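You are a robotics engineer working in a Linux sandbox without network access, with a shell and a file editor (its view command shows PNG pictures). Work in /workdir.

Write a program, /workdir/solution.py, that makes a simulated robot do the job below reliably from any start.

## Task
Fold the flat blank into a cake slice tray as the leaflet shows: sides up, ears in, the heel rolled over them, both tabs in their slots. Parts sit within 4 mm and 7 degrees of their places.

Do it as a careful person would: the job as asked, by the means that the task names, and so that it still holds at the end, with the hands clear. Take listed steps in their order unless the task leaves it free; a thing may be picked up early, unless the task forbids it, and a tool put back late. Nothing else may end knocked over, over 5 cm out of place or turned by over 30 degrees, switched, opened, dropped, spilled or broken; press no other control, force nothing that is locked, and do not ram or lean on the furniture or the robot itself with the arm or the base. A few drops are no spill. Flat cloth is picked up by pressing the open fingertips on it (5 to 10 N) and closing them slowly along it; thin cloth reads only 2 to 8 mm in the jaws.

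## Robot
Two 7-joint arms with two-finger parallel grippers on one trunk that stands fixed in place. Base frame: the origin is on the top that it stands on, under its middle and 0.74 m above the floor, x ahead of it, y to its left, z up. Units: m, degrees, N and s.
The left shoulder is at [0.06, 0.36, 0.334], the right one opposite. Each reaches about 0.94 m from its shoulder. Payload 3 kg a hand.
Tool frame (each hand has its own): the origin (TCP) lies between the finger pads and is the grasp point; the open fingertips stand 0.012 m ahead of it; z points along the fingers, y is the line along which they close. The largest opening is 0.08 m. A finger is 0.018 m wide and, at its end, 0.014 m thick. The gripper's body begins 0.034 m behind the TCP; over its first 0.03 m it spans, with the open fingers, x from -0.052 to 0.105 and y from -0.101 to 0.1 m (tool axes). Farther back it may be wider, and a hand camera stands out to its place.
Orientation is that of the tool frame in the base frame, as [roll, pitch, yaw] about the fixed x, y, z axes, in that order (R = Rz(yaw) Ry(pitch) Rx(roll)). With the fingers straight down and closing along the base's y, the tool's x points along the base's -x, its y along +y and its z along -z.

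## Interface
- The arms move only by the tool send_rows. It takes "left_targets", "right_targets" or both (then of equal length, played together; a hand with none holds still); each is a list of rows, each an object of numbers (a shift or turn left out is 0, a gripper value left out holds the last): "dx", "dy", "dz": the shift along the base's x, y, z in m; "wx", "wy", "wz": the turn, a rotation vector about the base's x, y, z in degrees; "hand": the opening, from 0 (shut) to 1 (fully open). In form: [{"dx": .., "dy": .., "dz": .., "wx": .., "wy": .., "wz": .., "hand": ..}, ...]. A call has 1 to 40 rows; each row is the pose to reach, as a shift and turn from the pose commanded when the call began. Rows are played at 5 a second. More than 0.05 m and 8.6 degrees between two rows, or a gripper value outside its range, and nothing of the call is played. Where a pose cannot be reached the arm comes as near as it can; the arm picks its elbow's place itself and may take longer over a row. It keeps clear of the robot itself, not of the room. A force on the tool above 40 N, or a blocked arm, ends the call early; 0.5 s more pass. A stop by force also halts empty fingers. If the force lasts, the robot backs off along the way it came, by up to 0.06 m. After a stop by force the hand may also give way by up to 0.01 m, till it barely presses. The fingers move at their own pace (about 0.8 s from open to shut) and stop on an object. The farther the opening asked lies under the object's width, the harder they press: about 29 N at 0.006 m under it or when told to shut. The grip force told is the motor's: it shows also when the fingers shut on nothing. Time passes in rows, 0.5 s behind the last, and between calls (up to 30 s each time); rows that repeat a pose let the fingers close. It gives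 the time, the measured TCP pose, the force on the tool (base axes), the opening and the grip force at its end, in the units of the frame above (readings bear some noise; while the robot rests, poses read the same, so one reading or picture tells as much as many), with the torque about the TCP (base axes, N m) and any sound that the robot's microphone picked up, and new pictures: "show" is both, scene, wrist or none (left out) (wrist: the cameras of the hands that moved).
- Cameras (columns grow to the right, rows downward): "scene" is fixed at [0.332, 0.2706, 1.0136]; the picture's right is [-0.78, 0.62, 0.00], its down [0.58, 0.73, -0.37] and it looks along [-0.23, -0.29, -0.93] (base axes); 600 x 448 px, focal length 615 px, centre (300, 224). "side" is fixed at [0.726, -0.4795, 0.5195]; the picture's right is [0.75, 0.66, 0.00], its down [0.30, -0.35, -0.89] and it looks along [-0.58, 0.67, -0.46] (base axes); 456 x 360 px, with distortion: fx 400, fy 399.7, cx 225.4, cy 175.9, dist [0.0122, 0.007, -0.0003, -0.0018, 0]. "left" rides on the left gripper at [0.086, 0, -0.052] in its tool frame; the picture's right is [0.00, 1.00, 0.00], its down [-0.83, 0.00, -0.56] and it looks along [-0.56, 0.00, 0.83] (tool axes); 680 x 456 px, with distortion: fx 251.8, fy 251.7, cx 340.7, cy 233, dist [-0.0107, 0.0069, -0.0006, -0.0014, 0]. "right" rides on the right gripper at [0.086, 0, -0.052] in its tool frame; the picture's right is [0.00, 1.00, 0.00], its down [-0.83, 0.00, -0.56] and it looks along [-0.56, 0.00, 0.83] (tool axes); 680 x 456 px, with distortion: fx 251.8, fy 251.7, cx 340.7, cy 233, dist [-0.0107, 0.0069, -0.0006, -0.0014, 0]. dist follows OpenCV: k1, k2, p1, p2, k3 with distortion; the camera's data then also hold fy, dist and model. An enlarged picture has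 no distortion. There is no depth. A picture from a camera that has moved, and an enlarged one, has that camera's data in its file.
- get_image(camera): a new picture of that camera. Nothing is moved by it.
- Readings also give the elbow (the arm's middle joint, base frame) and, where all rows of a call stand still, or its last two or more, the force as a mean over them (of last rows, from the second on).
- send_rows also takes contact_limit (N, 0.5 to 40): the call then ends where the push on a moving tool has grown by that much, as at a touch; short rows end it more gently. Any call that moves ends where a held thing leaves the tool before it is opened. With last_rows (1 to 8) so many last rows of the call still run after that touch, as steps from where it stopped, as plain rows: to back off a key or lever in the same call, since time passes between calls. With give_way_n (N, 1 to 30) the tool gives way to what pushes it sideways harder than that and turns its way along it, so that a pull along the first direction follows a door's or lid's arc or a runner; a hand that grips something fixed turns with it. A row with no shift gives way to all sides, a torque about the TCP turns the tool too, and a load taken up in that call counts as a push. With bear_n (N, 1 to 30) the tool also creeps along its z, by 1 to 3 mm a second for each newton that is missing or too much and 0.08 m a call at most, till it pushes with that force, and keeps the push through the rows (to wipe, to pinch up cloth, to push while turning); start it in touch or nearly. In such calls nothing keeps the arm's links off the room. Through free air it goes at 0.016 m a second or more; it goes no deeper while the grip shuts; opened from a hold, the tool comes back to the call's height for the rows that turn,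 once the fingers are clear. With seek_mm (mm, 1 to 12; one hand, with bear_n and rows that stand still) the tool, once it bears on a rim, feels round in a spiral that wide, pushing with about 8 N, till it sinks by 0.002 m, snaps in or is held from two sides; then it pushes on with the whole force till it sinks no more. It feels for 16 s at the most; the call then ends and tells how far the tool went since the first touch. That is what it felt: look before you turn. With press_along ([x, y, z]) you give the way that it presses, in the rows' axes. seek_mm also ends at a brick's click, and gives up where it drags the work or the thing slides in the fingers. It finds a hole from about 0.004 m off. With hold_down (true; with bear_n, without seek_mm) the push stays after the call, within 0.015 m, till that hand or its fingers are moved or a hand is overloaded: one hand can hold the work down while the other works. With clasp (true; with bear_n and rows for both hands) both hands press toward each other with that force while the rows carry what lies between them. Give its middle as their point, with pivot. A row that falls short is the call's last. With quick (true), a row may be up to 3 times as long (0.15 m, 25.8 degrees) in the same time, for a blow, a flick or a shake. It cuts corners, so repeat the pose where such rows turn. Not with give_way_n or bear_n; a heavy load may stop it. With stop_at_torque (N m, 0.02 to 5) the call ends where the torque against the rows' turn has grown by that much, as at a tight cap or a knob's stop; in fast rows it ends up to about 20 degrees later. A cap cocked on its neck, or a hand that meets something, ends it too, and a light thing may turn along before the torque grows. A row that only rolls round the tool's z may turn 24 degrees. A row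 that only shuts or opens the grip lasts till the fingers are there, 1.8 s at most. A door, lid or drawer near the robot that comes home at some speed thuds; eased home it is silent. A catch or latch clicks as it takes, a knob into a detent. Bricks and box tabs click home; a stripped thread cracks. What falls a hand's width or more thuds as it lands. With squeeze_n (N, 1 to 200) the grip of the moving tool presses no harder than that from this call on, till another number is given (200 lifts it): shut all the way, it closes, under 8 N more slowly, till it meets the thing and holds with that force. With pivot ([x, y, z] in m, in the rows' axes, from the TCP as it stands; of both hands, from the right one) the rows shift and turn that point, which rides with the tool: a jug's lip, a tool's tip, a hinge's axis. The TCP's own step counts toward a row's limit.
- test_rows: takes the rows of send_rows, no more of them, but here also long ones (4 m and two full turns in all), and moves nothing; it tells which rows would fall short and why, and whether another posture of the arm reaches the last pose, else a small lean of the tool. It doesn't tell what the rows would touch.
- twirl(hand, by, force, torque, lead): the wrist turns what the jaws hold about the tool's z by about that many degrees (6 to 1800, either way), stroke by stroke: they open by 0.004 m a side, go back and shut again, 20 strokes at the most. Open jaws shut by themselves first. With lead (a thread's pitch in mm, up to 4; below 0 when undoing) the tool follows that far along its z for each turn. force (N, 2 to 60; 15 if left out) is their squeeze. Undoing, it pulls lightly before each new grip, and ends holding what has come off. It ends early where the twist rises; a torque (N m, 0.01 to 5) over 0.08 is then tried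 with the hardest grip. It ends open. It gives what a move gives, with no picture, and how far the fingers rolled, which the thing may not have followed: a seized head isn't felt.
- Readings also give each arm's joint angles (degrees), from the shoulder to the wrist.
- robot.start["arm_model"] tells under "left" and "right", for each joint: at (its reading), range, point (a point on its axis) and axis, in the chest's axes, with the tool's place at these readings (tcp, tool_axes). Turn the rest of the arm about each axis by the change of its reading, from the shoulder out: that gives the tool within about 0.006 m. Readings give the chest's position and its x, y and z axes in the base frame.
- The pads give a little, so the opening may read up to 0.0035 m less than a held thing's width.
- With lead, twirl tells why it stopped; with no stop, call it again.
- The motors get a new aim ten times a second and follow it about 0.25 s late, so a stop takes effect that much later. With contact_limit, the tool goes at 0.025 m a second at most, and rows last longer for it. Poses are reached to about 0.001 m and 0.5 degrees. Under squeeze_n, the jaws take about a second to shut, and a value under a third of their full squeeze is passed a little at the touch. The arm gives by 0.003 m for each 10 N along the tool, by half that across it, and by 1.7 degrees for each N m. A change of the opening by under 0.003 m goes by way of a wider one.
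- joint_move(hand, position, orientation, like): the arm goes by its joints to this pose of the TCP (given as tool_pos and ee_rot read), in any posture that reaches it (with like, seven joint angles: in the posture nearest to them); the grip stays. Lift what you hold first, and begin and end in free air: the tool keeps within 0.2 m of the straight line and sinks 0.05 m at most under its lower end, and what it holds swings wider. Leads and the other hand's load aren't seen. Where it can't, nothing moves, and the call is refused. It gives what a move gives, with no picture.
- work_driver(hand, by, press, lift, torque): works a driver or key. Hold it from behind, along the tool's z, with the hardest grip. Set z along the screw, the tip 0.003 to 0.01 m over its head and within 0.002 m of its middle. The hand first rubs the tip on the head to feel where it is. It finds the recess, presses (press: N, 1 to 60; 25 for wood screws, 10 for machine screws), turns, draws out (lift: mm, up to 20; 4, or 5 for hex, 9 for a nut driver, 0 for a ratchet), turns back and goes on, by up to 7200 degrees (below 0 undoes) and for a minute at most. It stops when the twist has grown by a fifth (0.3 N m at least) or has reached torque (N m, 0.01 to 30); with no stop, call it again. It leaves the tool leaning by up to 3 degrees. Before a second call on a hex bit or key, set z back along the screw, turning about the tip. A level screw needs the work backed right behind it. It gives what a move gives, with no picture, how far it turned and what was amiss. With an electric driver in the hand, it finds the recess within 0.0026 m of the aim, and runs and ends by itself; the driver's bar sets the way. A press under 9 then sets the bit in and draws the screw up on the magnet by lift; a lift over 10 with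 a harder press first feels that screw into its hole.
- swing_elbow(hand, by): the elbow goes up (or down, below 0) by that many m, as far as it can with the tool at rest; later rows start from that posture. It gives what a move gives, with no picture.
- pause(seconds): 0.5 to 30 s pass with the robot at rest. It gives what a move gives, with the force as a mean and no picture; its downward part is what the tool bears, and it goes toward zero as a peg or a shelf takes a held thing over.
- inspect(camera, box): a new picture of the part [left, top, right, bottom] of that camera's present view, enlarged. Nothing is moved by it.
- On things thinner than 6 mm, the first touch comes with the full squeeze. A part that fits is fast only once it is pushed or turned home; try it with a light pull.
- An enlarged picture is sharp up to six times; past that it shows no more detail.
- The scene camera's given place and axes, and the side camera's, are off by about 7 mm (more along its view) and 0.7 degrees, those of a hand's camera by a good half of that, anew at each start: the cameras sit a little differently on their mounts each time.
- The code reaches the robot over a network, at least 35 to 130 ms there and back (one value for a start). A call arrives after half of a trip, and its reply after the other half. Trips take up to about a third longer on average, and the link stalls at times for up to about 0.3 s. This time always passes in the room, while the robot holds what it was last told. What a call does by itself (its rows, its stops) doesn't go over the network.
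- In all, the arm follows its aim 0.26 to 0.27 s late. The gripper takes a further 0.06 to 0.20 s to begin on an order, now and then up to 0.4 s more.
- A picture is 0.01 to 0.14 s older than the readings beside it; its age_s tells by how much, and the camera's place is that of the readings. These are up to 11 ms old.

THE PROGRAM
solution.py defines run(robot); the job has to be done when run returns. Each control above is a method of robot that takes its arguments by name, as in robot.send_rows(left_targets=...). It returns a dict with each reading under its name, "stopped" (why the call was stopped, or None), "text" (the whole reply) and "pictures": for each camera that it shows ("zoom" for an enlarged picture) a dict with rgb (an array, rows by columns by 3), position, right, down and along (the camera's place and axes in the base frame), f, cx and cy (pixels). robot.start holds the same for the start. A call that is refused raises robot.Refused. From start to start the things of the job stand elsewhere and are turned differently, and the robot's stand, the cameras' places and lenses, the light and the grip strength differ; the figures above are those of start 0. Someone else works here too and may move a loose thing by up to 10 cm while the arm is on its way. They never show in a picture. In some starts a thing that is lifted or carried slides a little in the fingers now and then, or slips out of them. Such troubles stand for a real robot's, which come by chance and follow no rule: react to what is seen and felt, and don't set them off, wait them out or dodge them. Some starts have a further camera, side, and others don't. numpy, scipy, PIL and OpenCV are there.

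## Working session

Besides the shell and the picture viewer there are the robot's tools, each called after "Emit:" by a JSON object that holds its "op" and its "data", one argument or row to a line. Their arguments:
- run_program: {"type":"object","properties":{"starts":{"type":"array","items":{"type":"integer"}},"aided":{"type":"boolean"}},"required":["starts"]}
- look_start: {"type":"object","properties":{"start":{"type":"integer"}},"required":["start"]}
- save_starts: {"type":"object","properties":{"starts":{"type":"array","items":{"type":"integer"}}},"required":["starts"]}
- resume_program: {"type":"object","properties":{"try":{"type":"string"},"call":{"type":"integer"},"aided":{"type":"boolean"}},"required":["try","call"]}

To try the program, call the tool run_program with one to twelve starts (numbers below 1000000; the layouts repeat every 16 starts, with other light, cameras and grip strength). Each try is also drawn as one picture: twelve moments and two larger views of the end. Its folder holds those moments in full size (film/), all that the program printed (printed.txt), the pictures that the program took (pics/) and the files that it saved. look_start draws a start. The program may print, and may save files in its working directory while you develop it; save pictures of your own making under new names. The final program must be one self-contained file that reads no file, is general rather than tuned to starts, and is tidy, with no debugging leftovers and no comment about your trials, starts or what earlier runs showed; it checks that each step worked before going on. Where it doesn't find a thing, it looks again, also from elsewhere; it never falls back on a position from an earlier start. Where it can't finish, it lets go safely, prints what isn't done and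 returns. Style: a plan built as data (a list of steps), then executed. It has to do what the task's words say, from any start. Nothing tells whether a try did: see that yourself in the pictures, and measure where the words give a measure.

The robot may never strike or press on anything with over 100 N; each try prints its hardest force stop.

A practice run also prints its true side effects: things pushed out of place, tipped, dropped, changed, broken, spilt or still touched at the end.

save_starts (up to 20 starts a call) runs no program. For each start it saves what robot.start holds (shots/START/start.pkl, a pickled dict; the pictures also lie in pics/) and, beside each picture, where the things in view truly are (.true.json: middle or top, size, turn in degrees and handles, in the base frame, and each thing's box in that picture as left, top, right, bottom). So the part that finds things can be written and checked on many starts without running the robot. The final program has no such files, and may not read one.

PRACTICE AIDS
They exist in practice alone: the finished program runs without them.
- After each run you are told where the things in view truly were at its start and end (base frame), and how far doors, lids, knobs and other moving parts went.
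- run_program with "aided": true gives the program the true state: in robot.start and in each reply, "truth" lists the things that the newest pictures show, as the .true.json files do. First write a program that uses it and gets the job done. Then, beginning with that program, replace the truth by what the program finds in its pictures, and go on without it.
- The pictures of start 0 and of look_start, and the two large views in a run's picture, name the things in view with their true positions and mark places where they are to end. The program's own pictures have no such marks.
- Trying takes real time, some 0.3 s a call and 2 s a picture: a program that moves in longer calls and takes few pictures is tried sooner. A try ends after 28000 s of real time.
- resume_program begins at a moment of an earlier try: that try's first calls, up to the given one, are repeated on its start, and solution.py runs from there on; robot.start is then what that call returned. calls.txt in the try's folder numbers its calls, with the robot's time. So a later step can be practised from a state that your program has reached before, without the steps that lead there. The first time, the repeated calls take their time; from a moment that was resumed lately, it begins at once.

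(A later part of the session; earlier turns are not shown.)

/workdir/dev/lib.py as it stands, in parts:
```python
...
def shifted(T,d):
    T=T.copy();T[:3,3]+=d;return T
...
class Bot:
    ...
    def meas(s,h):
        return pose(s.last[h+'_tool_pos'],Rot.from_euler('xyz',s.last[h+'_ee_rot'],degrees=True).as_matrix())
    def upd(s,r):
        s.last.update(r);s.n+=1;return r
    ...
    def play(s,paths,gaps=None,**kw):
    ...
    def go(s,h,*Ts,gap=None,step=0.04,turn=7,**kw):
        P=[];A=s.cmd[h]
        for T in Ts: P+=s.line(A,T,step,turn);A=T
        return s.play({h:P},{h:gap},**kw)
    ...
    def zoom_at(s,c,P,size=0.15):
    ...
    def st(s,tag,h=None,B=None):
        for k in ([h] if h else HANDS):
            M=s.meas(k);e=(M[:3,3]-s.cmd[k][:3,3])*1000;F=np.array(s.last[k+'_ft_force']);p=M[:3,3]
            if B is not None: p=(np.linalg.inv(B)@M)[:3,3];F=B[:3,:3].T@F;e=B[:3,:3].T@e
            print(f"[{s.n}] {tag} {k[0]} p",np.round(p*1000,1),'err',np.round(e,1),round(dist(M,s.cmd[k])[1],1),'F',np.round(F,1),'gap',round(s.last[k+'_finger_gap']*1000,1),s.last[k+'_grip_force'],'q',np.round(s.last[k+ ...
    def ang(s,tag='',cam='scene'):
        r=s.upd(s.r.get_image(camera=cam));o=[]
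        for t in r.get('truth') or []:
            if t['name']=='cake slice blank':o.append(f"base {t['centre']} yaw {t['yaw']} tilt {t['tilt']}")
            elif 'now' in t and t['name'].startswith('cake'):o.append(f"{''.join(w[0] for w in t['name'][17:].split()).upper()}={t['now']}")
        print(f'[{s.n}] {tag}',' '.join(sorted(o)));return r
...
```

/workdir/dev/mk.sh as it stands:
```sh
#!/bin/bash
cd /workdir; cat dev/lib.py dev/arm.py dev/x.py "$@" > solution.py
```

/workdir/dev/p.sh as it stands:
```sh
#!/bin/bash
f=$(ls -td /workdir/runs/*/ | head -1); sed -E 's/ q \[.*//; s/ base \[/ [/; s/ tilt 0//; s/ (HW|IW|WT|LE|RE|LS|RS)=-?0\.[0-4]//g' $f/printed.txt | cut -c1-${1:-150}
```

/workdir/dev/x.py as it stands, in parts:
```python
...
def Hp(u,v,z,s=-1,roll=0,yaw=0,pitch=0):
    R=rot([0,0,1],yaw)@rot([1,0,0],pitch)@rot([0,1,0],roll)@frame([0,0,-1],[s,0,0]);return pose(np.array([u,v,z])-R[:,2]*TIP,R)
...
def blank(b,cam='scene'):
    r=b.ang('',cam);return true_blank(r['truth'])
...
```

```bash
cd /workdir; dev/p.sh | head -34; python3 dev/m.py last 4 400 -12:
```

```text
[1]  LS=55.5 RS=55.1 [0.219, 0.008, 0.001] yaw -60.0
[3] grip l p [163.7  -0.7  31.1] err [-1.3 -0.7 -0.6] 0.2 F [-0.3 -0.9  0. ] gap 17.2 11.2
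[4]  LS=92.9 RS=89.1 [0.219, 0.009, 0.001] yaw -60.0
[6] carried l p [162.3  -1.5  31. ] err [-2.2 -0.6 -0.7] 0.4 F [-0.1 -1.4  3.4] gap 16.7 9.8
[7] press l p [162.4  -1.7  30.9] err [-2.1 -0.8  0.7] 0.3 F [0.  0.8 6.6] gap 16.7 10.0
[8] press l p [162.4  -2.   30.6] err [-2.1 -1.1  1.9] 0.3 F [0.2 0.4 9.7] gap 16.7 10.1
[9] press l p [163.2  -2.1  29.6] err [-1.3 -1.3  2.4] 0.3 F [1.2 1.4 9.7] gap 16.8 9.2
[10] press l p [163.4  -2.1  28.1] err [-1.1 -1.2  2.4] 0.4 F [ 1.4 -1.6  9.1] gap 16.3 7.8
[11] press l p [163.5  -2.1  26.7] err [-1.  -1.2  2.5] 0.4 F [ 1.4 -1.5  8.2] gap 16.1 7.0
[12] press l p [163.4  -2.1  26.5] err [-1.1 -1.2  3.8] 0.5 F [ 0.6 -0.2 13.3] gap 16.0 6.5
[13] press l p [163.3  -2.3  26.5] err [-1.2 -1.4  5.3] 0.5 F [ 1.1  2.6 18.4] gap 16.0 6.5
[14]  LS=91.6 RS=90.2 [0.31, 0.115, 0.001] yaw -21.0
[[ 0.9998  0.0175  0.     -0.0021]
 [-0.0175  0.9998  0.      0.0007]
 [ 0.      0.      1.      0.    ]
 [ 0.      0.      0.      1.    ]]
posture [10.852 12.444  0.037  0.034] [[-35.0, 33.0, 87.0, 152.0, -55.0, 41.0, -62.0], [4.0, 38.0, 47.0, 138.0, -64.0, 30.0, -55.0]]
[17] ear l p [165.9  -0.9  26.5] err [-0.6 -2.2  5.3] 0.6 F [ 1.3  0.3 17.3] gap 15.4 11.1
[17] ear r p [-26.3  32.3  54.2] err [-1.   0.2 -0. ] 0.3 F [-2.2 -0.7 -0.5] gap 79.6 0.0
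[18]  LE=172.0 LS=91.7 RS=90.0 [0.31, 0.114, 0.001] yaw -21.0 tilt 1
[21]  LE=91.5 LS=91.6 RS=90.1 [0.311, 0.114, 0.001] yaw -21.0
[23] ear l p [166.7   0.3  26.5] err [-0.5 -2.3  5.3] 0.6 F [ 3.2  0.4 17.5] gap 15.7 10.2
[23] ear r p [-26.8 -30.8  53.6] err [-1.4  1.3 -0.6] 0.4 F [-1.9  0.9  0. ] gap 79.7 0.0
[24]  LE=91.4 LS=91.6 RE=172.0 RS=90.2 [0.31, 0.115, 0.001] yaw -22.0
[27]  LE=91.4 LS=91.4 RE=90.8 RS=90.3 [0.309, 0.114, 0.001] yaw -22.0
[30] down r p [-142.9   12.2   12.8] err [-0.9  0.2  0.1] 0.5 F [-1.6  0.4  0.5] gap 0.1 33.8
[31] touch r p [-137.8   11.5   12.6] err [0. 0. 0.] 0.0 F [-3.2 -0.2  1. ] gap 0.1 34.0
[32]  LE=91.4 LS=91.3 RE=90.8 RS=90.4 [0.31, 0.114, 0.001] yaw -22.0
[33] lift r p [-133.8   12.    37.9] err [0. 0. 0.] 0.0 F [-2.9  0.1 -0.7] gap 0.1 33.7
[34]  HW=3.1 IW=8.4 LE=91.4 LS=91.2 RE=90.8 RS=90.5 WT=8.7 [0.31, 0.114, 0.001] yaw -22.0
[35] lift r p [-122.6   12.5   59.7] err [0. 0. 0.] 0.0 F [-2.9 -1.2  0.5] gap 0.1 33.7
[36]  HW=4.5 IW=15.3 LE=91.4 LS=90.9 RE=90.7 RS=90.7 WT=21.1 [0.31, 0.114, 0.001] yaw -22.0
[37] push r p [-99.1  11.6  72.7] err [-0.1 -0.4  0.5] 0.2 F [-1.5  1.6  0.7] gap 0.1 33.4
[38]  IW=16.9 LE=91.4 LS=91.1 RE=90.7 RS=90.6 WT=50.5 [0.31, 0.114, 0.001] yaw -22.0
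/workdir/runs/030_start12 ['086_right.png', '092_right.png', '095_right.png', '097_right.png', '099_right.png', '102_right.png', '104_right.png', '106_right.png', '108_right.png', '110_right.png', '112_scene.png', '113_zoom.png']
```

View /workdir/view/a.png

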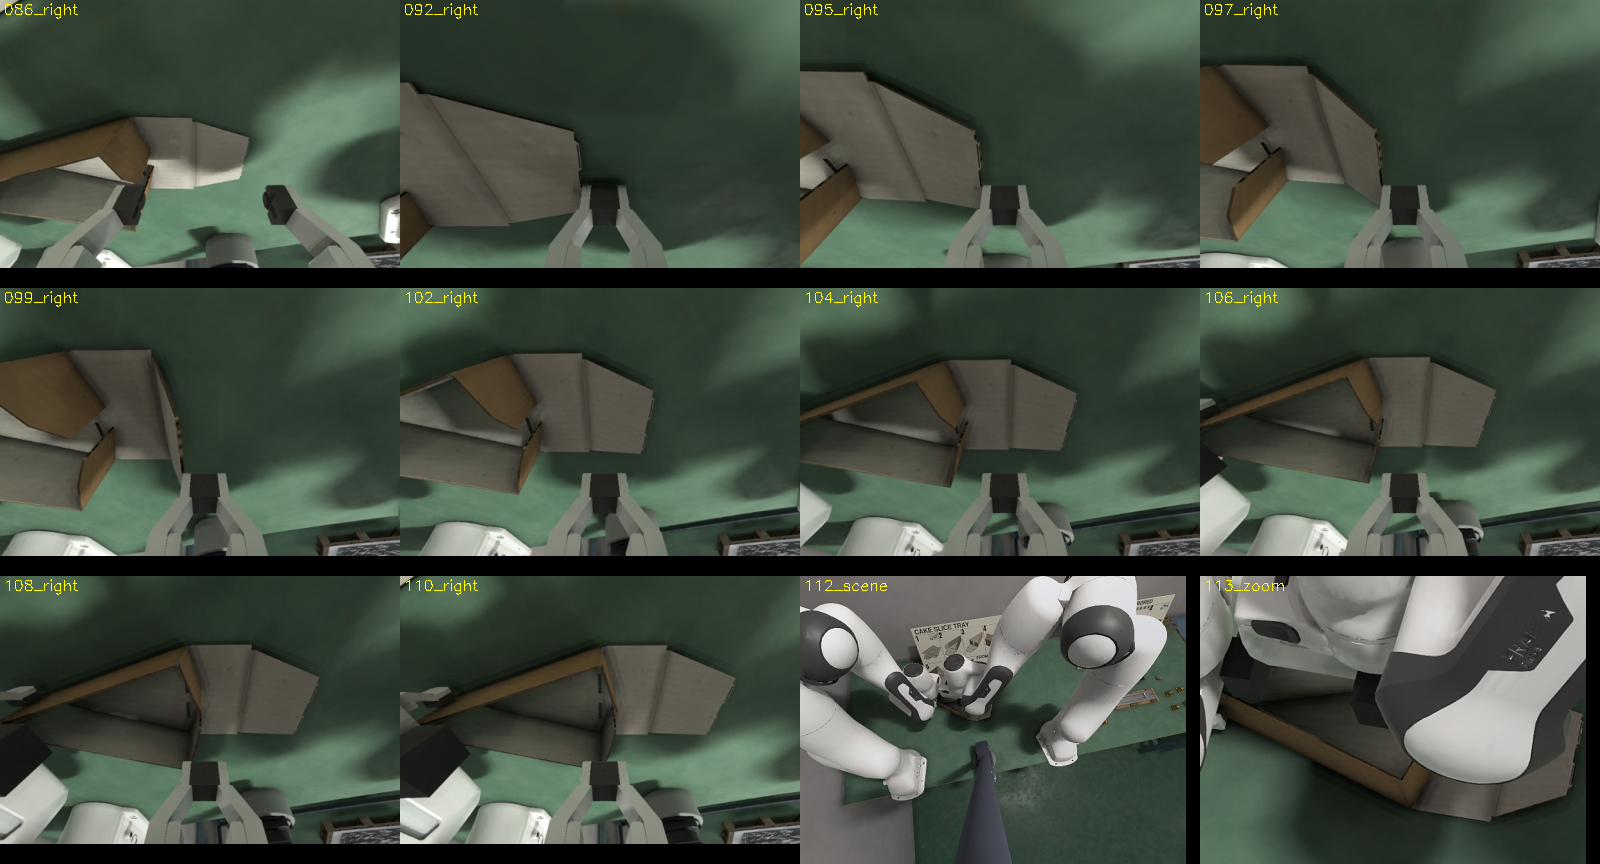

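```bash
cd /workdir; sed -n 74,78p runs/030*/calls.txt
cat > dev/e15.py <<'EOF'
def run(robot):
    b=Bot(robot);H,T='right','left'
    B=blank(b,'right')
    C=lambda u,z,v=.012:B@Hp(u-.014,v,z)
    b.go(H,C(-.09,.047),step=.003);b.st('push',H,B);b.ang('','right')
    b.go(H,C(-.082,.047),step=.003);b.st('push',H,B);b.ang('','right')
    for t in (40,50,62,75,90,100):
        b.go(H,C(-.094*np.cos(np.radians(t)),.094*np.sin(np.radians(t)),.012*max(0,1-t/75)),step=.004);b.st('push',H,B);b.ang('','right')
    b.zoom_at('scene',B@[.03,0,0.03,1],.3)
EOF
dev/mk.sh dev/e15.py
```

```text
74 134.7 s send_rows
75 134.8 s get_image
76 139.5 s send_rows
77 139.6 s get_image
78 141.6 s send_rows
```

Emit:
{"op": "resume_program", "data": {
  "try": "030_start12",
  "call": 76,
  "aided": true
}}

```text
start 12: the program ran to its end; ended at 154 s after 19 calls; force stops 0; side effects: slice right side is still touched; slice left side is still touched; picture: runs/031_start12/film.png
truly, at the start (base frame, m): cake slice blank middle [0.219, 0.007, 0.001], turned -61.0 degrees; leaflet middle [0.525, -0.005, 0.133], turned -90.0 degrees
truly, at the end (base frame, m): cake slice blank middle [0.31, 0.113, 0.001], turned -21.0 degrees; cake slice blank left ear middle [0.245, 0.04, 0.03], turned to 91.4 degrees (shut 107.0, open 0.0); cake slice blank left side middle [0.284, 0.124, 0.031], turned to 90.9 degrees (shut 90.0, open 0.0); cake slice blank right side middle [0.337, 0.104, 0.031], turned to 90.7 degrees (shut 90.0, open 0.0); cake slice blank right ear middle [0.308, 0.015, 0.03], turned to 90.7 degrees (shut 107.0, open 0.0); cake slice blank heel wall middle [0.267, 0.003, 0.001], turned to 0.4 degrees (shut 90.0, open 0.0); cake slice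 blank wall top middle [0.255, -0.027, 0.002], turned to 9.8 degrees (shut 90.0, open 0.0); cake slice blank inner wall middle [0.246, -0.05, 0.018], turned to 24.0 degrees (shut 90.0, open 0.0); leaflet middle [0.525, -0.005, 0.133], turned -90.0 degrees
truly, parts that move: cake slice blank heel wall turns from 90 (shut) to 0 (open) degrees: -0 at the start, -0.2 to 4.9 on the way, 0.4 at the end; cake slice blank wall top turns from 90 (shut) to 0 (open) degrees: -0 at the start, -0.1 to 27.6 on the way, 9.8 at the end; cake slice blank inner wall turns from 90 (shut) to 0 (open) degrees: 0.1 at the start, 0.1 to 50.6 on the way, 24 at the end; cake slice blank left ear turns from 107 (shut) to 0 (open) degrees: 0 at the start, 0 to 172 on the way, 91.4 at the end; cake slice blank right ear turns from 107 (shut) to 0 (open) degrees: 0 at the start, 0 to 172 on the way, 90.7 at the end; cake slice blank left side turns from 90 (shut) to 0 (open) degrees: 55.5 at the start, 55.5 to 92.9 on the way, 90.9 at the end; cake slice blank right side turns from 90 (shut) to 0 (open) degrees: 55.1 at the start, 55.1 to 90.7 on the way, 90.7 at the end
[1]  HW=4.5 IW=15.3 LE=91.4 LS=90.9 RE=90.7 RS=90.7 WT=21.1 base [0.31, 0.114, 0.001] yaw -22.0 tilt 0
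[2] push r p [-103.7   11.4   59.4] err [ 0.3 -0.6  0.2] 0.3 F [-1.6  0.3  1.8] gap 0.0 34.2 q [ 42   8  15 164 -14   8 -87]
[3]  HW=-0.1 IW=43.9 LE=91.4 LS=91.1 RE=90.7 RS=90.6 WT=21.3 base [0.31, 0.114, 0.001] yaw -22.0 tilt 0
[4] push r p [-95.8  11.7  60.3] err [ 0.2 -0.3  1.1] 0.2 F [-2.   0.3  0.6] gap 0.0 33.8 q [ 42   9  15 163 -14   9 -87]
[5]  HW=-0.1 IW=49.0 LE=91.4 LS=91.1 RE=90.7 RS=90.6 WT=24.5 base [0.31, 0.114, 0.001] yaw -22.0 tilt 0
[6] push r p [-85.8   5.2  73.3] err [ 0.3 -0.4  0.7] 0.2 F [-0.9  0.1 -0.1] gap 0.0 34.6 q [ 40   7  18 162 -10  12 -91]
[7]  HW=4.9 IW=50.6 LE=91.4 LS=90.9 RE=90.8 RS=90.7 WT=27.6 base [0.31, 0.113, 0.001] yaw -21.0 tilt 0
[8] push r p [-74.5   4.1  84. ] err [-0.1  0.1 -0.2] 0.2 F [ 0.5  0.2 -0.4] gap 0.0 34.2 q [ 39   5  20 160  -7  15 -93]
[9]  HW=0.4 IW=24.0 LE=91.4 LS=90.9 RE=90.7 RS=90.7 WT=9.8 base [0.31, 0.113, 0.001] yaw -21.0 tilt 0
[10] push r p [-57.8   2.1  95.3] err [0.4 0.1 0.1] 0.2 F [ 0.3 -0.1 -1.3] gap 0.0 34.3 q [ 39   5  20 158  -5  18 -94]
[11]  HW=0.4 IW=24.0 LE=91.4 LS=90.9 RE=90.7 RS=90.7 WT=9.8 base [0.31, 0.113, 0.001] yaw -21.0 tilt 0
[12] push r p [-37.3   0.1 103.6] err [1.  0.1 0.6] 0.2 F [ 1.   0.4 -0.6] gap 0.0 33.7 q [ 39   6  20 154  -5  21 -94]
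[13]  HW=0.4 IW=24.0 LE=91.4 LS=90.9 RE=90.7 RS=90.7 WT=9.8 base [0.31, 0.113, 0.001] yaw -21.0 tilt 0
[14] push r p [-13.5  -0.4 106.6] err [ 0.5 -0.4  0.4] 0.2 F [-0.7  0.6  0.1] gap 0.0 33.8 q [ 39   8  20 150  -7  23 -92]
[15]  HW=0.4 IW=24.0 LE=91.4 LS=90.9 RE=90.7 RS=90.7 WT=9.8 base [0.31, 0.113, 0.001] yaw -21.0 tilt 0
[16] push r p [  2.9   0.  105.4] err [0.6 0.  0.6] 0.2 F [-0.2  0.1  0.7] gap 0.0 34.3 q [ 40  10  20 147  -8  24 -91]
[17]  HW=0.4 IW=24.0 LE=91.4 LS=90.9 RE=90.7 RS=90.7 WT=9.8 base [0.31, 0.113, 0.001] yaw -21.0 tilt 0
```

```bash
cd /workdir; dev/p.sh | head -4; python3 dev/m.py last 4 400 -8:
```

```text
[1]  HW=4.5 IW=15.3 LE=91.4 LS=90.9 RE=90.7 RS=90.7 WT=21.1 [0.31, 0.114, 0.001] yaw -22.0
[2] push r p [-103.7   11.4   59.4] err [ 0.3 -0.6  0.2] 0.3 F [-1.6  0.3  1.8] gap 0.0 34.2
[3]  IW=43.9 LE=91.4 LS=91.1 RE=90.7 RS=90.6 WT=21.3 [0.31, 0.114, 0.001] yaw -22.0
[4] push r p [-95.8  11.7  60.3] err [ 0.2 -0.3  1.1] 0.2 F [-2.   0.3  0.6] gap 0.0 33.8
/workdir/runs/031_start12 ['105_right.png', '107_right.png', '109_right.png', '111_right.png', '114_right.png', '116_right.png', '117_scene.png', '118_zoom.png']
```

View /workdir/view/a.png

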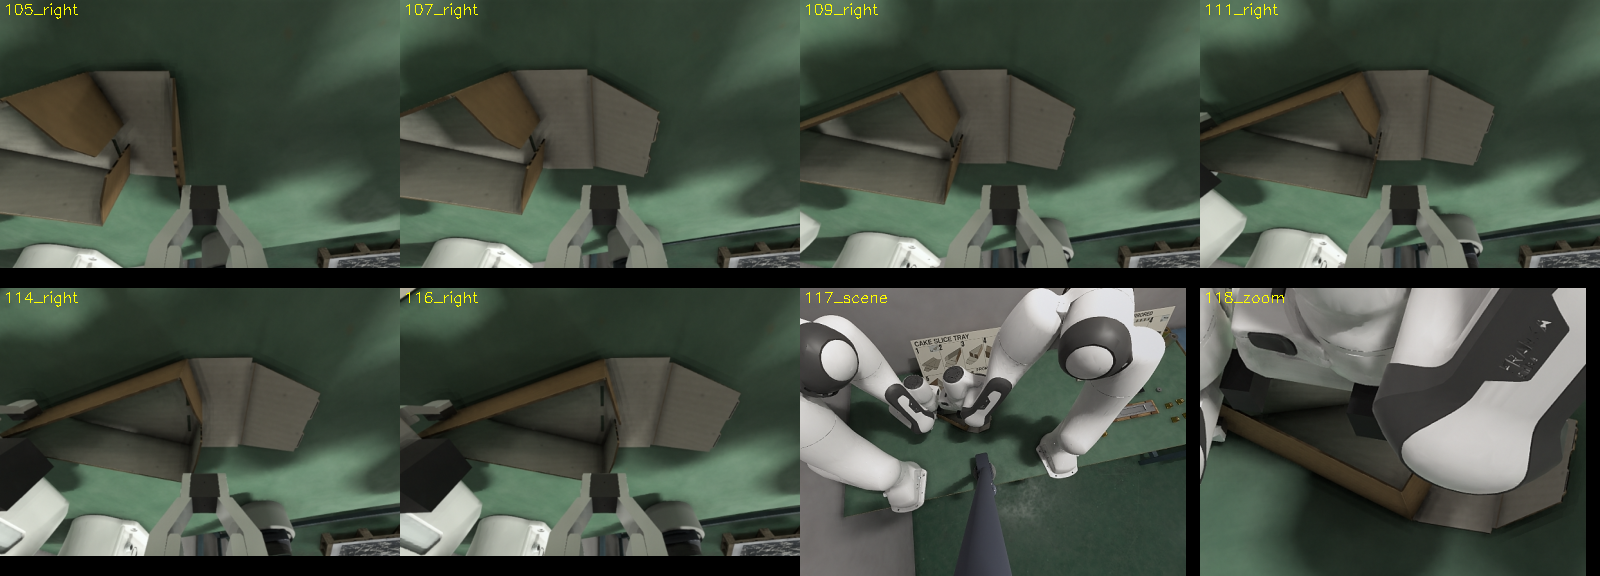

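```bash
cd /workdir
cat > dev/e15.py <<'EOF'
def run(robot):
    b=Bot(robot);H,T='right','left'
    B=blank(b,'right')
    C=lambda u,z,v=.012:B@Hp(u-.014,v,z)
    b.go(H,C(-.092,.045),step=.003);b.st('push',H,B);b.ang('','right')
    T0=b.meas(T)
    b.play({T:[T0]*4},{T:.042});b.st('open',T,B);b.ang('','right')
    b.go(T,shifted(T0,[0,0,-.005]),step=.002);b.st('down',T,B);b.ang('','right')
    for t in (36,45,55,65,75,90,100):
        b.go(H,C(-.097*np.cos(np.radians(t)),.097*np.sin(np.radians(t)),.012*max(0,1-t/75)),step=.004);b.st('push',H,B);b.ang('','right')
    b.zoom_at('scene',B@[.03,0,0.03,1],.3)
EOF
dev/mk.sh dev/e15.py
```

```text
(no output)
```

Emit:
{"op": "resume_program", "data": {
  "try": "030_start12",
  "call": 76,
  "aided": true
}}

```text
start 12: the program ran to its end; ended at 158 s after 23 calls; force stops 0; side effects: slice right side is still touched; slice left side is still touched; picture: runs/032_start12/film.png
truly, at the start (base frame, m): cake slice blank middle [0.219, 0.007, 0.001], turned -61.0 degrees; leaflet middle [0.525, -0.005, 0.133], turned -90.0 degrees
truly, at the end (base frame, m): cake slice blank middle [0.314, 0.122, 0.001], turned -22.0 degrees; cake slice blank left side middle [0.28, 0.14, 0.029], turned to 70.6 degrees (shut 90.0, open 0.0); cake slice blank right side middle [0.35, 0.112, 0.03], turned to 72.1 degrees (shut 90.0, open 0.0); cake slice blank left ear middle [0.24, 0.056, 0.036], turned to 91.2 degrees (shut 107.0, open 0.0); cake slice blank right ear middle [0.321, 0.023, 0.036], turned to 90.6 degrees (shut 107.0, open 0.0); cake slice blank heel wall middle [0.27, 0.013, 0.001], turned to -0.1 degrees (shut 90.0, open 0.0); cake slice blank wall top middle [0.258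, -0.017, 0.001], turned to 9.1 degrees (shut 90.0, open 0.0); cake slice blank inner wall middle [0.249, -0.041, 0.017], turned to 23.8 degrees (shut 90.0, open 0.0); leaflet middle [0.525, -0.005, 0.133], turned -90.0 degrees
truly, parts that move: cake slice blank inner wall turns from 90 (shut) to 0 (open) degrees: 15.3 at the start, 15.3 to 54.5 on the way, 23.8 at the end; cake slice blank wall top turns from 90 (shut) to 0 (open) degrees: 21.1 at the start, 4.4 to 22 on the way, 9.1 at the end; cake slice blank left side turns from 90 (shut) to 0 (open) degrees: 90.9 at the start, 70.6 to 91.1 on the way, 70.6 at the end; cake slice blank right side turns from 90 (shut) to 0 (open) degrees: 90.7 at the start, 72 to 90.7 on the way, 72.1 at the end; cake slice blank heel wall turns from 90 (shut) to 0 (open) degrees: 4.5 at the start, -0.5 to 9.4 on the way, -0.1 at the end; cake slice blank left ear turns from 107 (shut) to 0 (open) degrees: 91.4 at the start, 91.2 to 91.4 on the way, 91.2 at the end; cake slice blank right ear turns from 107 (shut) to 0 (open) degrees: 90.7 at the start, 90.6 to 90.7 on the way, 90.6 at the end
[1]  HW=4.5 IW=15.3 LE=91.4 LS=90.9 RE=90.7 RS=90.7 WT=21.1 base [0.31, 0.114, 0.001] yaw -22.0 tilt 0
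[2] push r p [-108.2   12.7   62.7] err [-2.2  0.7  5.5] 0.4 F [-14.7   2.4  22. ] gap 0.0 34.0 q [ 42   7  16 166 -13   8 -88]
[3]  HW=-0.5 IW=54.5 LE=91.4 LS=91.1 RE=90.7 RS=90.6 WT=4.4 base [0.31, 0.115, 0.001] yaw -22.0 tilt 0
[4] open l p [167.6   1.7  24. ] err [ 0.3  0.8 -2.5] 0.2 F [ 5.3 -0.  11.2] gap 41.9 0.9 q [ 27  16  -1 165 -23  -1 -61]
[5]  HW=-0.1 IW=36.1 LE=91.2 LS=71.0 RE=90.6 RS=72.0 WT=15.3 base [0.313, 0.124, 0.001] yaw -22.0 tilt 0
[6] down l p [167.3   1.5  23.8] err [-0.   0.5  2.3] 0.1 F [ 5.5  3.1 25.7] gap 41.9 0.4 q [ 26  16  -1 165 -23  -2 -61]
[7]  HW=-0.1 IW=36.2 LE=91.2 LS=71.0 RE=90.6 RS=72.1 WT=15.4 base [0.313, 0.123, 0.001] yaw -22.0 tilt 0
[8] push r p [-92.6   7.2  69.1] err [-0.1  0.9 -0.1] 0.2 F [-0.9  1.1  1. ] gap 0.0 33.8 q [ 40   7  17 163 -11  10 -90]
[9]  HW=2.3 IW=43.9 LE=91.2 LS=70.9 RE=90.6 RS=72.1 WT=20.8 base [0.314, 0.123, 0.001] yaw -22.0 tilt 0
[10] push r p [-82.8   5.1  81.5] err [-0.2  0.3  0.7] 0.2 F [-1.  -0.4  1.4] gap 0.0 33.4 q [ 39   5  20 162  -7  14 -93]
[11]  HW=9.4 IW=44.5 LE=91.2 LS=70.9 RE=90.6 RS=72.1 WT=22.0 base [0.314, 0.123, 0.001] yaw -22.0 tilt 0
[12] push r p [-69.1   3.2  92.3] err [ 0.5 -0.   0.6] 0.2 F [-0.3  0.3  0.1] gap 0.0 33.8 q [ 39   4  20 160  -5  16 -94]
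[13]  HW=-0.1 IW=23.9 LE=91.2 LS=70.8 RE=90.6 RS=72.1 WT=9.1 base [0.314, 0.122, 0.001] yaw -22.0 tilt 0
[14] push r p [-55.    1.2 100.1] err [-0.  -0.4 -0. ] 0.2 F [-0.2  0.3  0.4] gap 0.0 33.7 q [ 39   4  21 157  -4  19 -95]
[15]  HW=-0.1 IW=23.9 LE=91.2 LS=70.8 RE=90.6 RS=72.1 WT=9.1 base [0.314, 0.122, 0.001] yaw -22.0 tilt 0
[16] push r p [-38.4  -0.1 106.5] err [ 0.7 -0.1  0.6] 0.2 F [-0.   0.1  0.6] gap 0.0 34.3 q [ 39   5  21 154  -5  21 -94]
[17]  HW=-0.1 IW=23.9 LE=91.2 LS=70.7 RE=90.6 RS=72.1 WT=9.1 base [0.314, 0.122, 0.001] yaw -22.0 tilt 0
[18] push r p [-13.5  -0.4 109.4] err [ 0.5 -0.4  0.2] 0.2 F [ 0.5 -0.2  0.2] gap 0.0 34.2 q [ 39   8  20 150  -7  23 -93]
[19]  HW=-0.1 IW=23.9 LE=91.2 LS=70.7 RE=90.6 RS=72.1 WT=9.1 base [0.314, 0.122, 0.001] yaw -22.0 tilt 0
[20] push r p [  3.7  -0.3 108.1] err [ 0.9 -0.3  0.4] 0.2 F [ 0.3 -0.3 -0.5] gap 0.0 34.0 q [ 40  10  20 146  -8  24 -91]
[21]  HW=-0.1 IW=23.8 LE=91.2 LS=70.6 RE=90.6 RS=72.1 WT=9.1 base [0.314, 0.122, 0.001] yaw -22.0 tilt 0
```

```bash
cd /workdir; dev/p.sh | head -4; python3 dev/m.py last 4 400 -8:
```

```text
[1]  HW=4.5 IW=15.3 LE=91.4 LS=90.9 RE=90.7 RS=90.7 WT=21.1 [0.31, 0.114, 0.001] yaw -22.0
[2] push r p [-108.2   12.7   62.7] err [-2.2  0.7  5.5] 0.4 F [-14.7   2.4  22. ] gap 0.0 34.0
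[3]  HW=-0.5 IW=54.5 LE=91.4 LS=91.1 RE=90.7 RS=90.6 WT=4.4 [0.31, 0.115, 0.001] yaw -22.0
[4] open l p [167.6   1.7  24. ] err [ 0.3  0.8 -2.5] 0.2 F [ 5.3 -0.  11.2] gap 41.9 0.9
/workdir/runs/032_start12 ['110_right.png', '112_right.png', '115_right.png', '117_right.png', '119_right.png', '121_right.png', '122_scene.png', '123_zoom.png']
```

View /workdir/view/a.png

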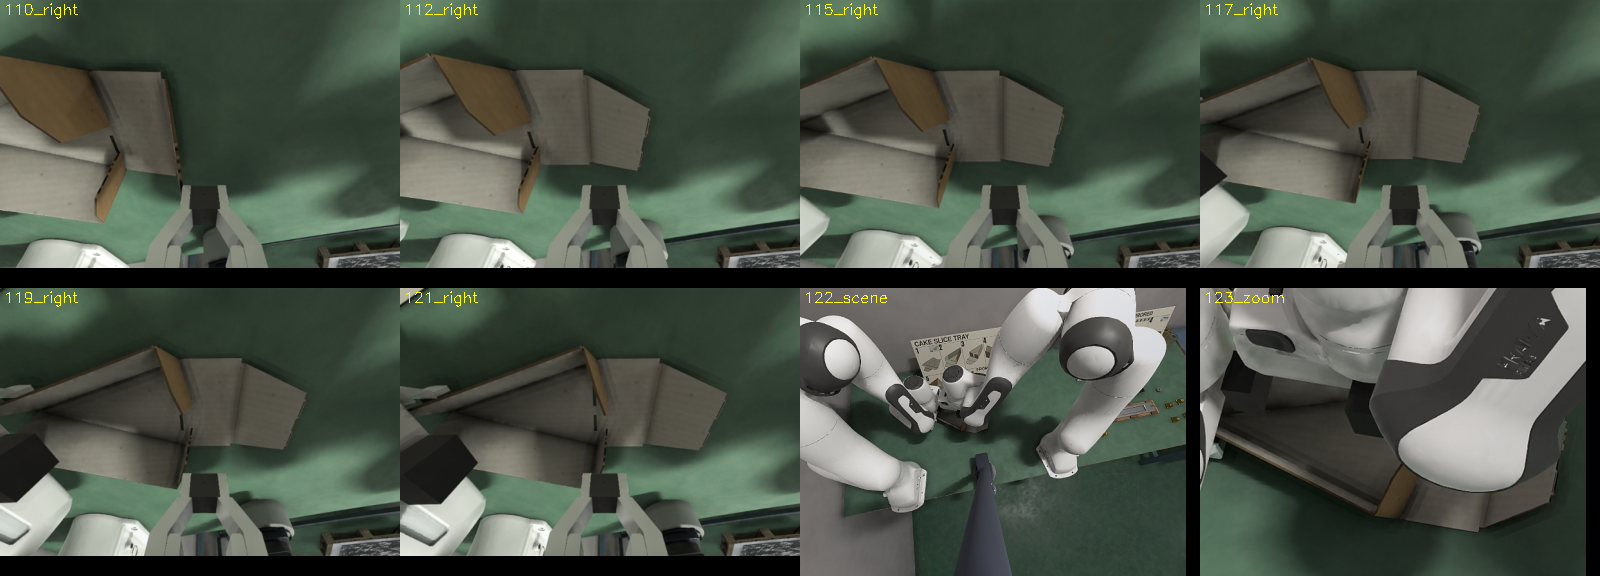

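```bash
cd /workdir
sed -n 70,73p runs/030*/calls.txt
cat >> dev/x.py <<'EOF'
def touch(b,h,n,N=4):
    for i in range(4):
        b.play({h:[b.cmd[h]]*8},bear_n=N,press_along=[float(x) for x in n])
        if -np.dot(b.last[h+'_ft_force'],n)>N/2:return True
def swing(b,h,n,r,a0,a1,N,rows=20):
    ts=np.radians(np.linspace(a0,a1,rows+1));D=b.cmd[h];m=np.radians(a0*.75+a1*.25) if a0>0 else 0
    b.play({h:[shifted(D,-n*r*(np.cos(t)-np.cos(ts[0]))+[0,0,r*(np.sin(t)-np.sin(ts[0]))]) for t in ts[1:]]},bear_n=N,press_along=[float(x) for x in n*np.cos(m)-[0,0,np.sin(m)]])
EOF
cat > dev/e15.py <<'EOF'
def run(robot):
    b=Bot(robot);H,T='right','left'
    B=blank(b,'right');U=B[:3,0]
    C=lambda u,z,v=.012:B@Hp(u-.014,v,z)
    swing(b,H,U,.065,0,25,4.5);b.st('lift',H,B);b.ang('','right')
    swing(b,H,U,.065,25,54,4.5,24);b.st('lift',H,B);b.ang('','right')
    b.go(H,shifted(b.cmd[H],-U*.012+[0,0,.004]),C(-.128,.04),C(-.128,.009),step=.01);b.ang('rest','right')
    T0=b.meas(T)
    b.play({T:[b.cmd[T]]*4},{T:.044});b.st('open',T,B);b.ang('','right')
    touch(b,H,U,3);b.st('touch',H,B);b.ang('','right')
    for w in ((-.114,.021),(-.105,.036),(-.083,.058),(-.065,.073,.008),(-.049,.084,.004),(-.025,.094,0),(0,.097,0),(.017,.095,0)):
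        b.go(H,C(*w),step=.003);b.st('push',H,B);b.ang('','right')
    b.zoom_at('scene',B@[.03,0,0.03,1],.3)
EOF
dev/mk.sh dev/e15.py
```

```text
70 127.0 s send_rows
71 127.8 s send_rows
72 130.0 s send_rows
73 130.1 s get_image
```

Emit:
{"op": "resume_program", "data": {
  "try": "030_start12",
  "call": 72,
  "aided": true
}}

```text
start 12: the program ran to its end; ended at 170 s after 31 calls; force stops 0; side effects: slice right side is still touched; slice left side is still touched; picture: runs/033_start12/film.png
truly, at the start (base frame, m): cake slice blank middle [0.219, 0.007, 0.001], turned -61.0 degrees; leaflet middle [0.525, -0.005, 0.133], turned -90.0 degrees
truly, at the end (base frame, m): cake slice blank middle [0.314, 0.123, 0.003], turned -22.0 degrees; cake slice blank left side middle [0.279, 0.141, 0.031], turned to 69.4 degrees (shut 90.0, open 0.0); cake slice blank right side middle [0.351, 0.113, 0.031], turned to 70.2 degrees (shut 90.0, open 0.0); cake slice blank left ear middle [0.239, 0.058, 0.037], turned to 91.3 degrees (shut 107.0, open 0.0); cake slice blank right ear middle [0.323, 0.024, 0.036], turned to 90.6 degrees (shut 107.0, open 0.0); cake slice blank heel wall middle [0.27, 0.014, 0.001], turned to 0.5 degrees (shut 90.0, open 0.0); cake slice blank wall top middle [0.259, -0.016, 0.002], turned to 14.8 degrees (shut 90.0, open 0.0); cake slice blank inner wall middle [0.248, -0.042, 0.012], turned to 6.5 degrees (shut 90.0, open 0.0); leaflet middle [0.525, -0.005, 0.133], turned -90.0 degrees
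truly, parts that move: cake slice blank heel wall turns from 90 (shut) to 0 (open) degrees: -0 at the start, -0.2 to 2.7 on the way, 0.5 at the end; cake slice blank wall top turns from 90 (shut) to 0 (open) degrees: -0 at the start, -0.1 to 37.4 on the way, 14.8 at the end; cake slice blank inner wall turns from 90 (shut) to 0 (open) degrees: 0.1 at the start, 0.1 to 22.1 on the way, 6.5 at the end; cake slice blank left ear turns from 107 (shut) to 0 (open) degrees: 0 at the start, 0 to 172 on the way, 91.3 at the end; cake slice blank right ear turns from 107 (shut) to 0 (open) degrees: 0 at the start, 0 to 172 on the way, 90.6 at the end; cake slice blank left side turns from 90 (shut) to 0 (open) degrees: 55.5 at the start, 55.5 to 92.9 on the way, 69.4 at the end; cake slice blank right side turns from 90 (shut) to 0 (open) degrees: 55.1 at the start, 55.1 to 90.5 on the way, 70.2 at the end
5 166 -13   8 -87]
[5]  HW=-0.1 IW=22.1 LE=91.4 LS=91.2 RE=90.8 RS=90.4 WT=33.8 base [0.31, 0.114, 0.001] yaw -22.0 tilt 0
[7] rest HW=0.3 IW=5.9 LE=91.4 LS=91.2 RE=90.8 RS=90.5 WT=11.4 base [0.31, 0.114, 0.001] yaw -22.0 tilt 0
[8] open l p [166.5   1.1  26.7] err [-0.3  0.2  0.3] 0.1 F [ 0.3 -0.4 -0.4] gap 44.0 0.5 q [ 26  15   0 165 -23  -1 -62]
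[9]  HW=0.3 IW=5.9 LE=91.4 LS=66.5 RE=90.7 RS=64.2 WT=11.4 base [0.308, 0.111, 0.002] yaw -21.0 tilt 0
[12] touch r p [-127.1   11.6   21.1] err [0. 0. 0.] 0.0 F [-2.   0.1  0.5] gap 0.0 34.0 q [ 56  16  -2 165 -25  -1 -79]
[13]  HW=1.2 IW=6.6 LE=91.3 LS=68.3 RE=90.6 RS=69.0 WT=11.5 base [0.313, 0.122, 0.003] yaw -21.0 tilt 1
[14] push r p [-127.7   12.1   33.1] err [ 0.3  0.1 -0.1] 0.5 F [ 0.6 -0.1  0.9] gap 0.0 34.0 q [ 53  13   1 166 -24   0 -79]
[15]  HW=0.9 IW=7.5 LE=91.3 LS=68.5 RE=90.6 RS=69.0 WT=13.4 base [0.313, 0.122, 0.003] yaw -22.0 tilt 1
[16] push r p [-119.5   12.4   47.4] err [-0.5  0.4 -0.8] 0.5 F [-1.9  0.2  1. ] gap 0.0 34.2 q [ 46  10   9 166 -21   4 -82]
[17]  HW=1.3 IW=12.5 LE=91.3 LS=68.5 RE=90.6 RS=69.3 WT=20.5 base [0.313, 0.122, 0.003] yaw -22.0 tilt 1
[18] push r p [-96.5  13.3  70.2] err [0.5 1.3 0. ] 0.4 F [-1.5 -0.2  1.2] gap 0.0 33.8 q [ 39   6  19 164 -11  10 -89]
[19]  HW=2.5 IW=22.1 LE=91.3 LS=69.3 RE=90.6 RS=70.1 WT=37.3 base [0.314, 0.124, 0.003] yaw -22.0 tilt 1
[20] push r p [-78.4   8.7  85.1] err [ 0.6  0.7 -0.1] 0.5 F [ 0.6 -0.1  0.6] gap 0.0 33.7 q [ 38   5  22 161  -6  14 -92]
[21]  HW=0.5 IW=6.4 LE=91.3 LS=69.4 RE=90.6 RS=70.2 WT=14.8 base [0.314, 0.123, 0.003] yaw -22.0 tilt 1
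[22] push r p [-63.2   4.   96. ] err [-0.2 -0.  -0.2] 0.5 F [-0.9 -0.8  0.1] gap 0.0 34.2 q [ 37   4  22 159  -4  17 -94]
[23]  HW=0.5 IW=6.4 LE=91.3 LS=69.4 RE=90.6 RS=70.2 WT=14.8 base [0.314, 0.123, 0.003] yaw -22.0 tilt 1
[24] push r p [-38.6   0.4 105.4] err [ 0.4  0.4 -0.8] 0.5 F [ 0.  -0.9  0.1] gap 0.0 33.7 q [ 37   5  22 154  -5  21 -94]
[25]  HW=0.5 IW=6.4 LE=91.3 LS=69.4 RE=90.6 RS=70.2 WT=14.8 base [0.314, 0.123, 0.003] yaw -22.0 tilt 1
[26] push r p [-13.4   0.4 108.9] err [ 0.6  0.4 -0.3] 0.5 F [-0.4  0.1  0.5] gap 0.0 34.0 q [ 38   8  22 150  -7  23 -92]
[27]  HW=0.5 IW=6.4 LE=91.3 LS=69.4 RE=90.6 RS=70.2 WT=14.8 base [0.314, 0.123, 0.003] yaw -22.0 tilt 1
[28] push r p [  4.    0.4 106.8] err [ 1.   0.4 -0.4] 0.5 F [ 1.   1.  -0.1] gap 0.0 33.5 q [ 39  10  21 146  -9  24 -90]
[29]  HW=0.5 IW=6.5 LE=91.3 LS=69.4 RE=90.6 RS=70.2 WT=14.8 base [0.314, 0.123, 0.003] yaw -22.0 tilt 1
```

```bash
cd /workdir; dev/p.sh | head -12; python3 dev/m.py last 4 400 -8:
```

```text
[1]  LE=91.4 LS=91.3 RE=90.8 RS=90.4 [0.31, 0.114, 0.001] yaw -22.0
[2] lift r p [-133.    12.8   40.2] err [0. 0. 0.] 0.0 F [-4.6  0.3  1.3] gap 0.0 33.9
[3]  HW=2.7 IW=10.0 LE=91.4 LS=91.2 RE=90.8 RS=90.4 WT=10.2 [0.31, 0.115, 0.001] yaw -22.0
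[4] lift r p [-111.3   12.8   65.5] err [0. 0. 0.] 0.0 F [-3.3  0.6  1.3] gap 0.0 33.8
[5]  IW=22.1 LE=91.4 LS=91.2 RE=90.8 RS=90.4 WT=33.8 [0.31, 0.114, 0.001] yaw -22.0
[7] rest IW=5.9 LE=91.4 LS=91.2 RE=90.8 RS=90.5 WT=11.4 [0.31, 0.114, 0.001] yaw -22.0
[8] open l p [166.5   1.1  26.7] err [-0.3  0.2  0.3] 0.1 F [ 0.3 -0.4 -0.4] gap 44.0 0.5
[9]  IW=5.9 LE=91.4 LS=66.5 RE=90.7 RS=64.2 WT=11.4 [0.308, 0.111, 0.002] yaw -21.0
[12] touch r p [-127.1   11.6   21.1] err [0. 0. 0.] 0.0 F [-2.   0.1  0.5] gap 0.0 34.0
[13]  HW=1.2 IW=6.6 LE=91.3 LS=68.3 RE=90.6 RS=69.0 WT=11.5 [0.313, 0.122, 0.003] yaw -21.0 tilt 1
[14] push r p [-127.7   12.1   33.1] err [ 0.3  0.1 -0.1] 0.5 F [ 0.6 -0.1  0.9] gap 0.0 34.0
[15]  HW=0.9 IW=7.5 LE=91.3 LS=68.5 RE=90.6 RS=69.0 WT=13.4 [0.313, 0.122, 0.003] yaw -22.0 tilt 1
/workdir/runs/033_start12 ['114_right.png', '117_right.png', '119_right.png', '121_right.png', '123_right.png', '126_right.png', '127_scene.png', '128_zoom.png']
```

View /workdir/view/a.png

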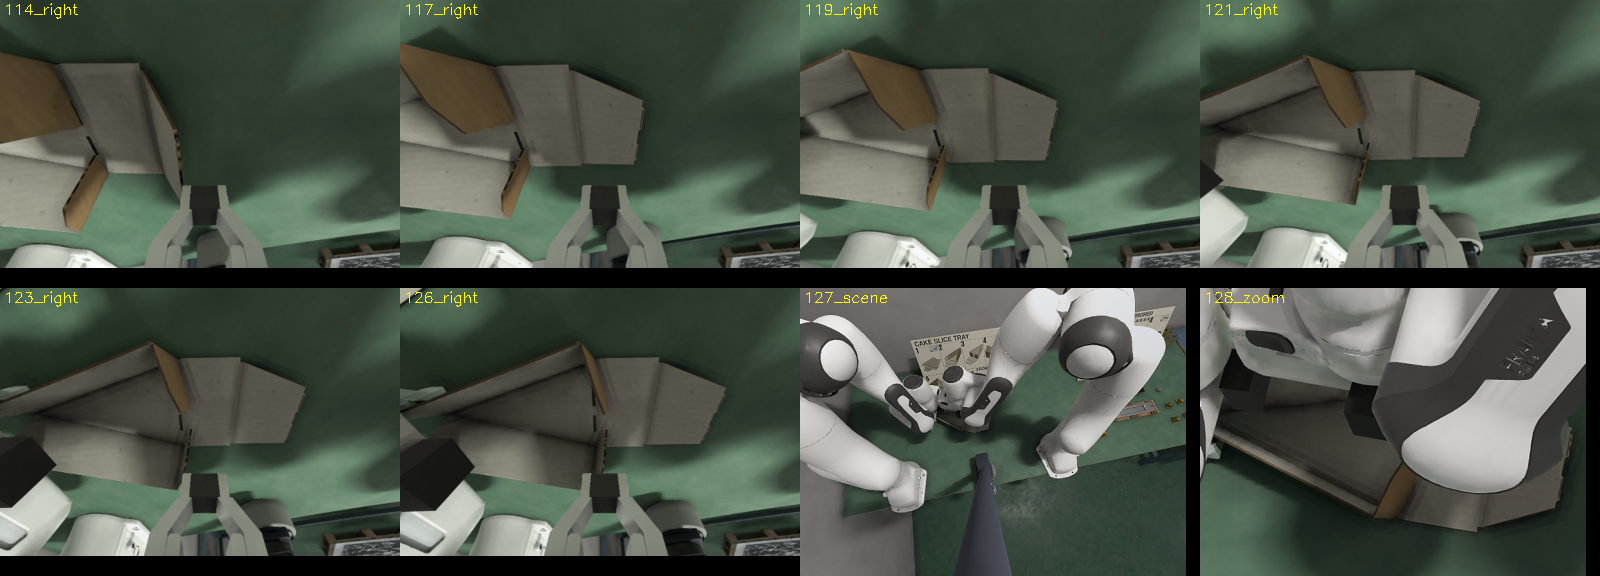

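```bash
cd /workdir; sed -n 78,84p runs/033*/calls.txt
cat >> dev/x.py <<'EOF'
def press(b,h,N):
    for i in range(10):
        f=b.last[h+'_ft_force'][2]
        if f>N-2:break
        b.go(h,shifted(b.cmd[h],[0,0,-min(.003,(N-f)/4000)]))
EOF
cat > dev/e15.py <<'EOF'
def run(robot):
    b=Bot(robot);H,T='right','left'
    press(b,T,15);b.st('press',T)
    B=blank(b,'right');U=B[:3,0]
    C=lambda u,z,v=.012:B@Hp(u-.014,v,z)
    b.go(H,C(-.128,.007))
    touch(b,H,U,3);b.st('touch',H,B);b.ang('','right')
    for w in ((-.114,.019),(-.104,.034),(-.092,.046),(-.081,.055),(-.065,.070,.008),(-.049,.081,.004),(-.025,.092,0),(0,.095,0),(.017,.093,0)):
        b.go(H,C(*w),step=.003);b.upd(robot.pause(seconds=1));b.st('push',H,B);b.ang('','right')
    b.zoom_at('scene',B@[.03,0,0.03,1],.3)
EOF
dev/mk.sh dev/e15.py
```

```text
78 142.9 s send_rows
79 143.0 s get_image
80 145.3 s send_rows
81 145.4 s get_image
82 147.7 s send_rows
83 149.9 s send_rows
84 152.1 s send_rows
```

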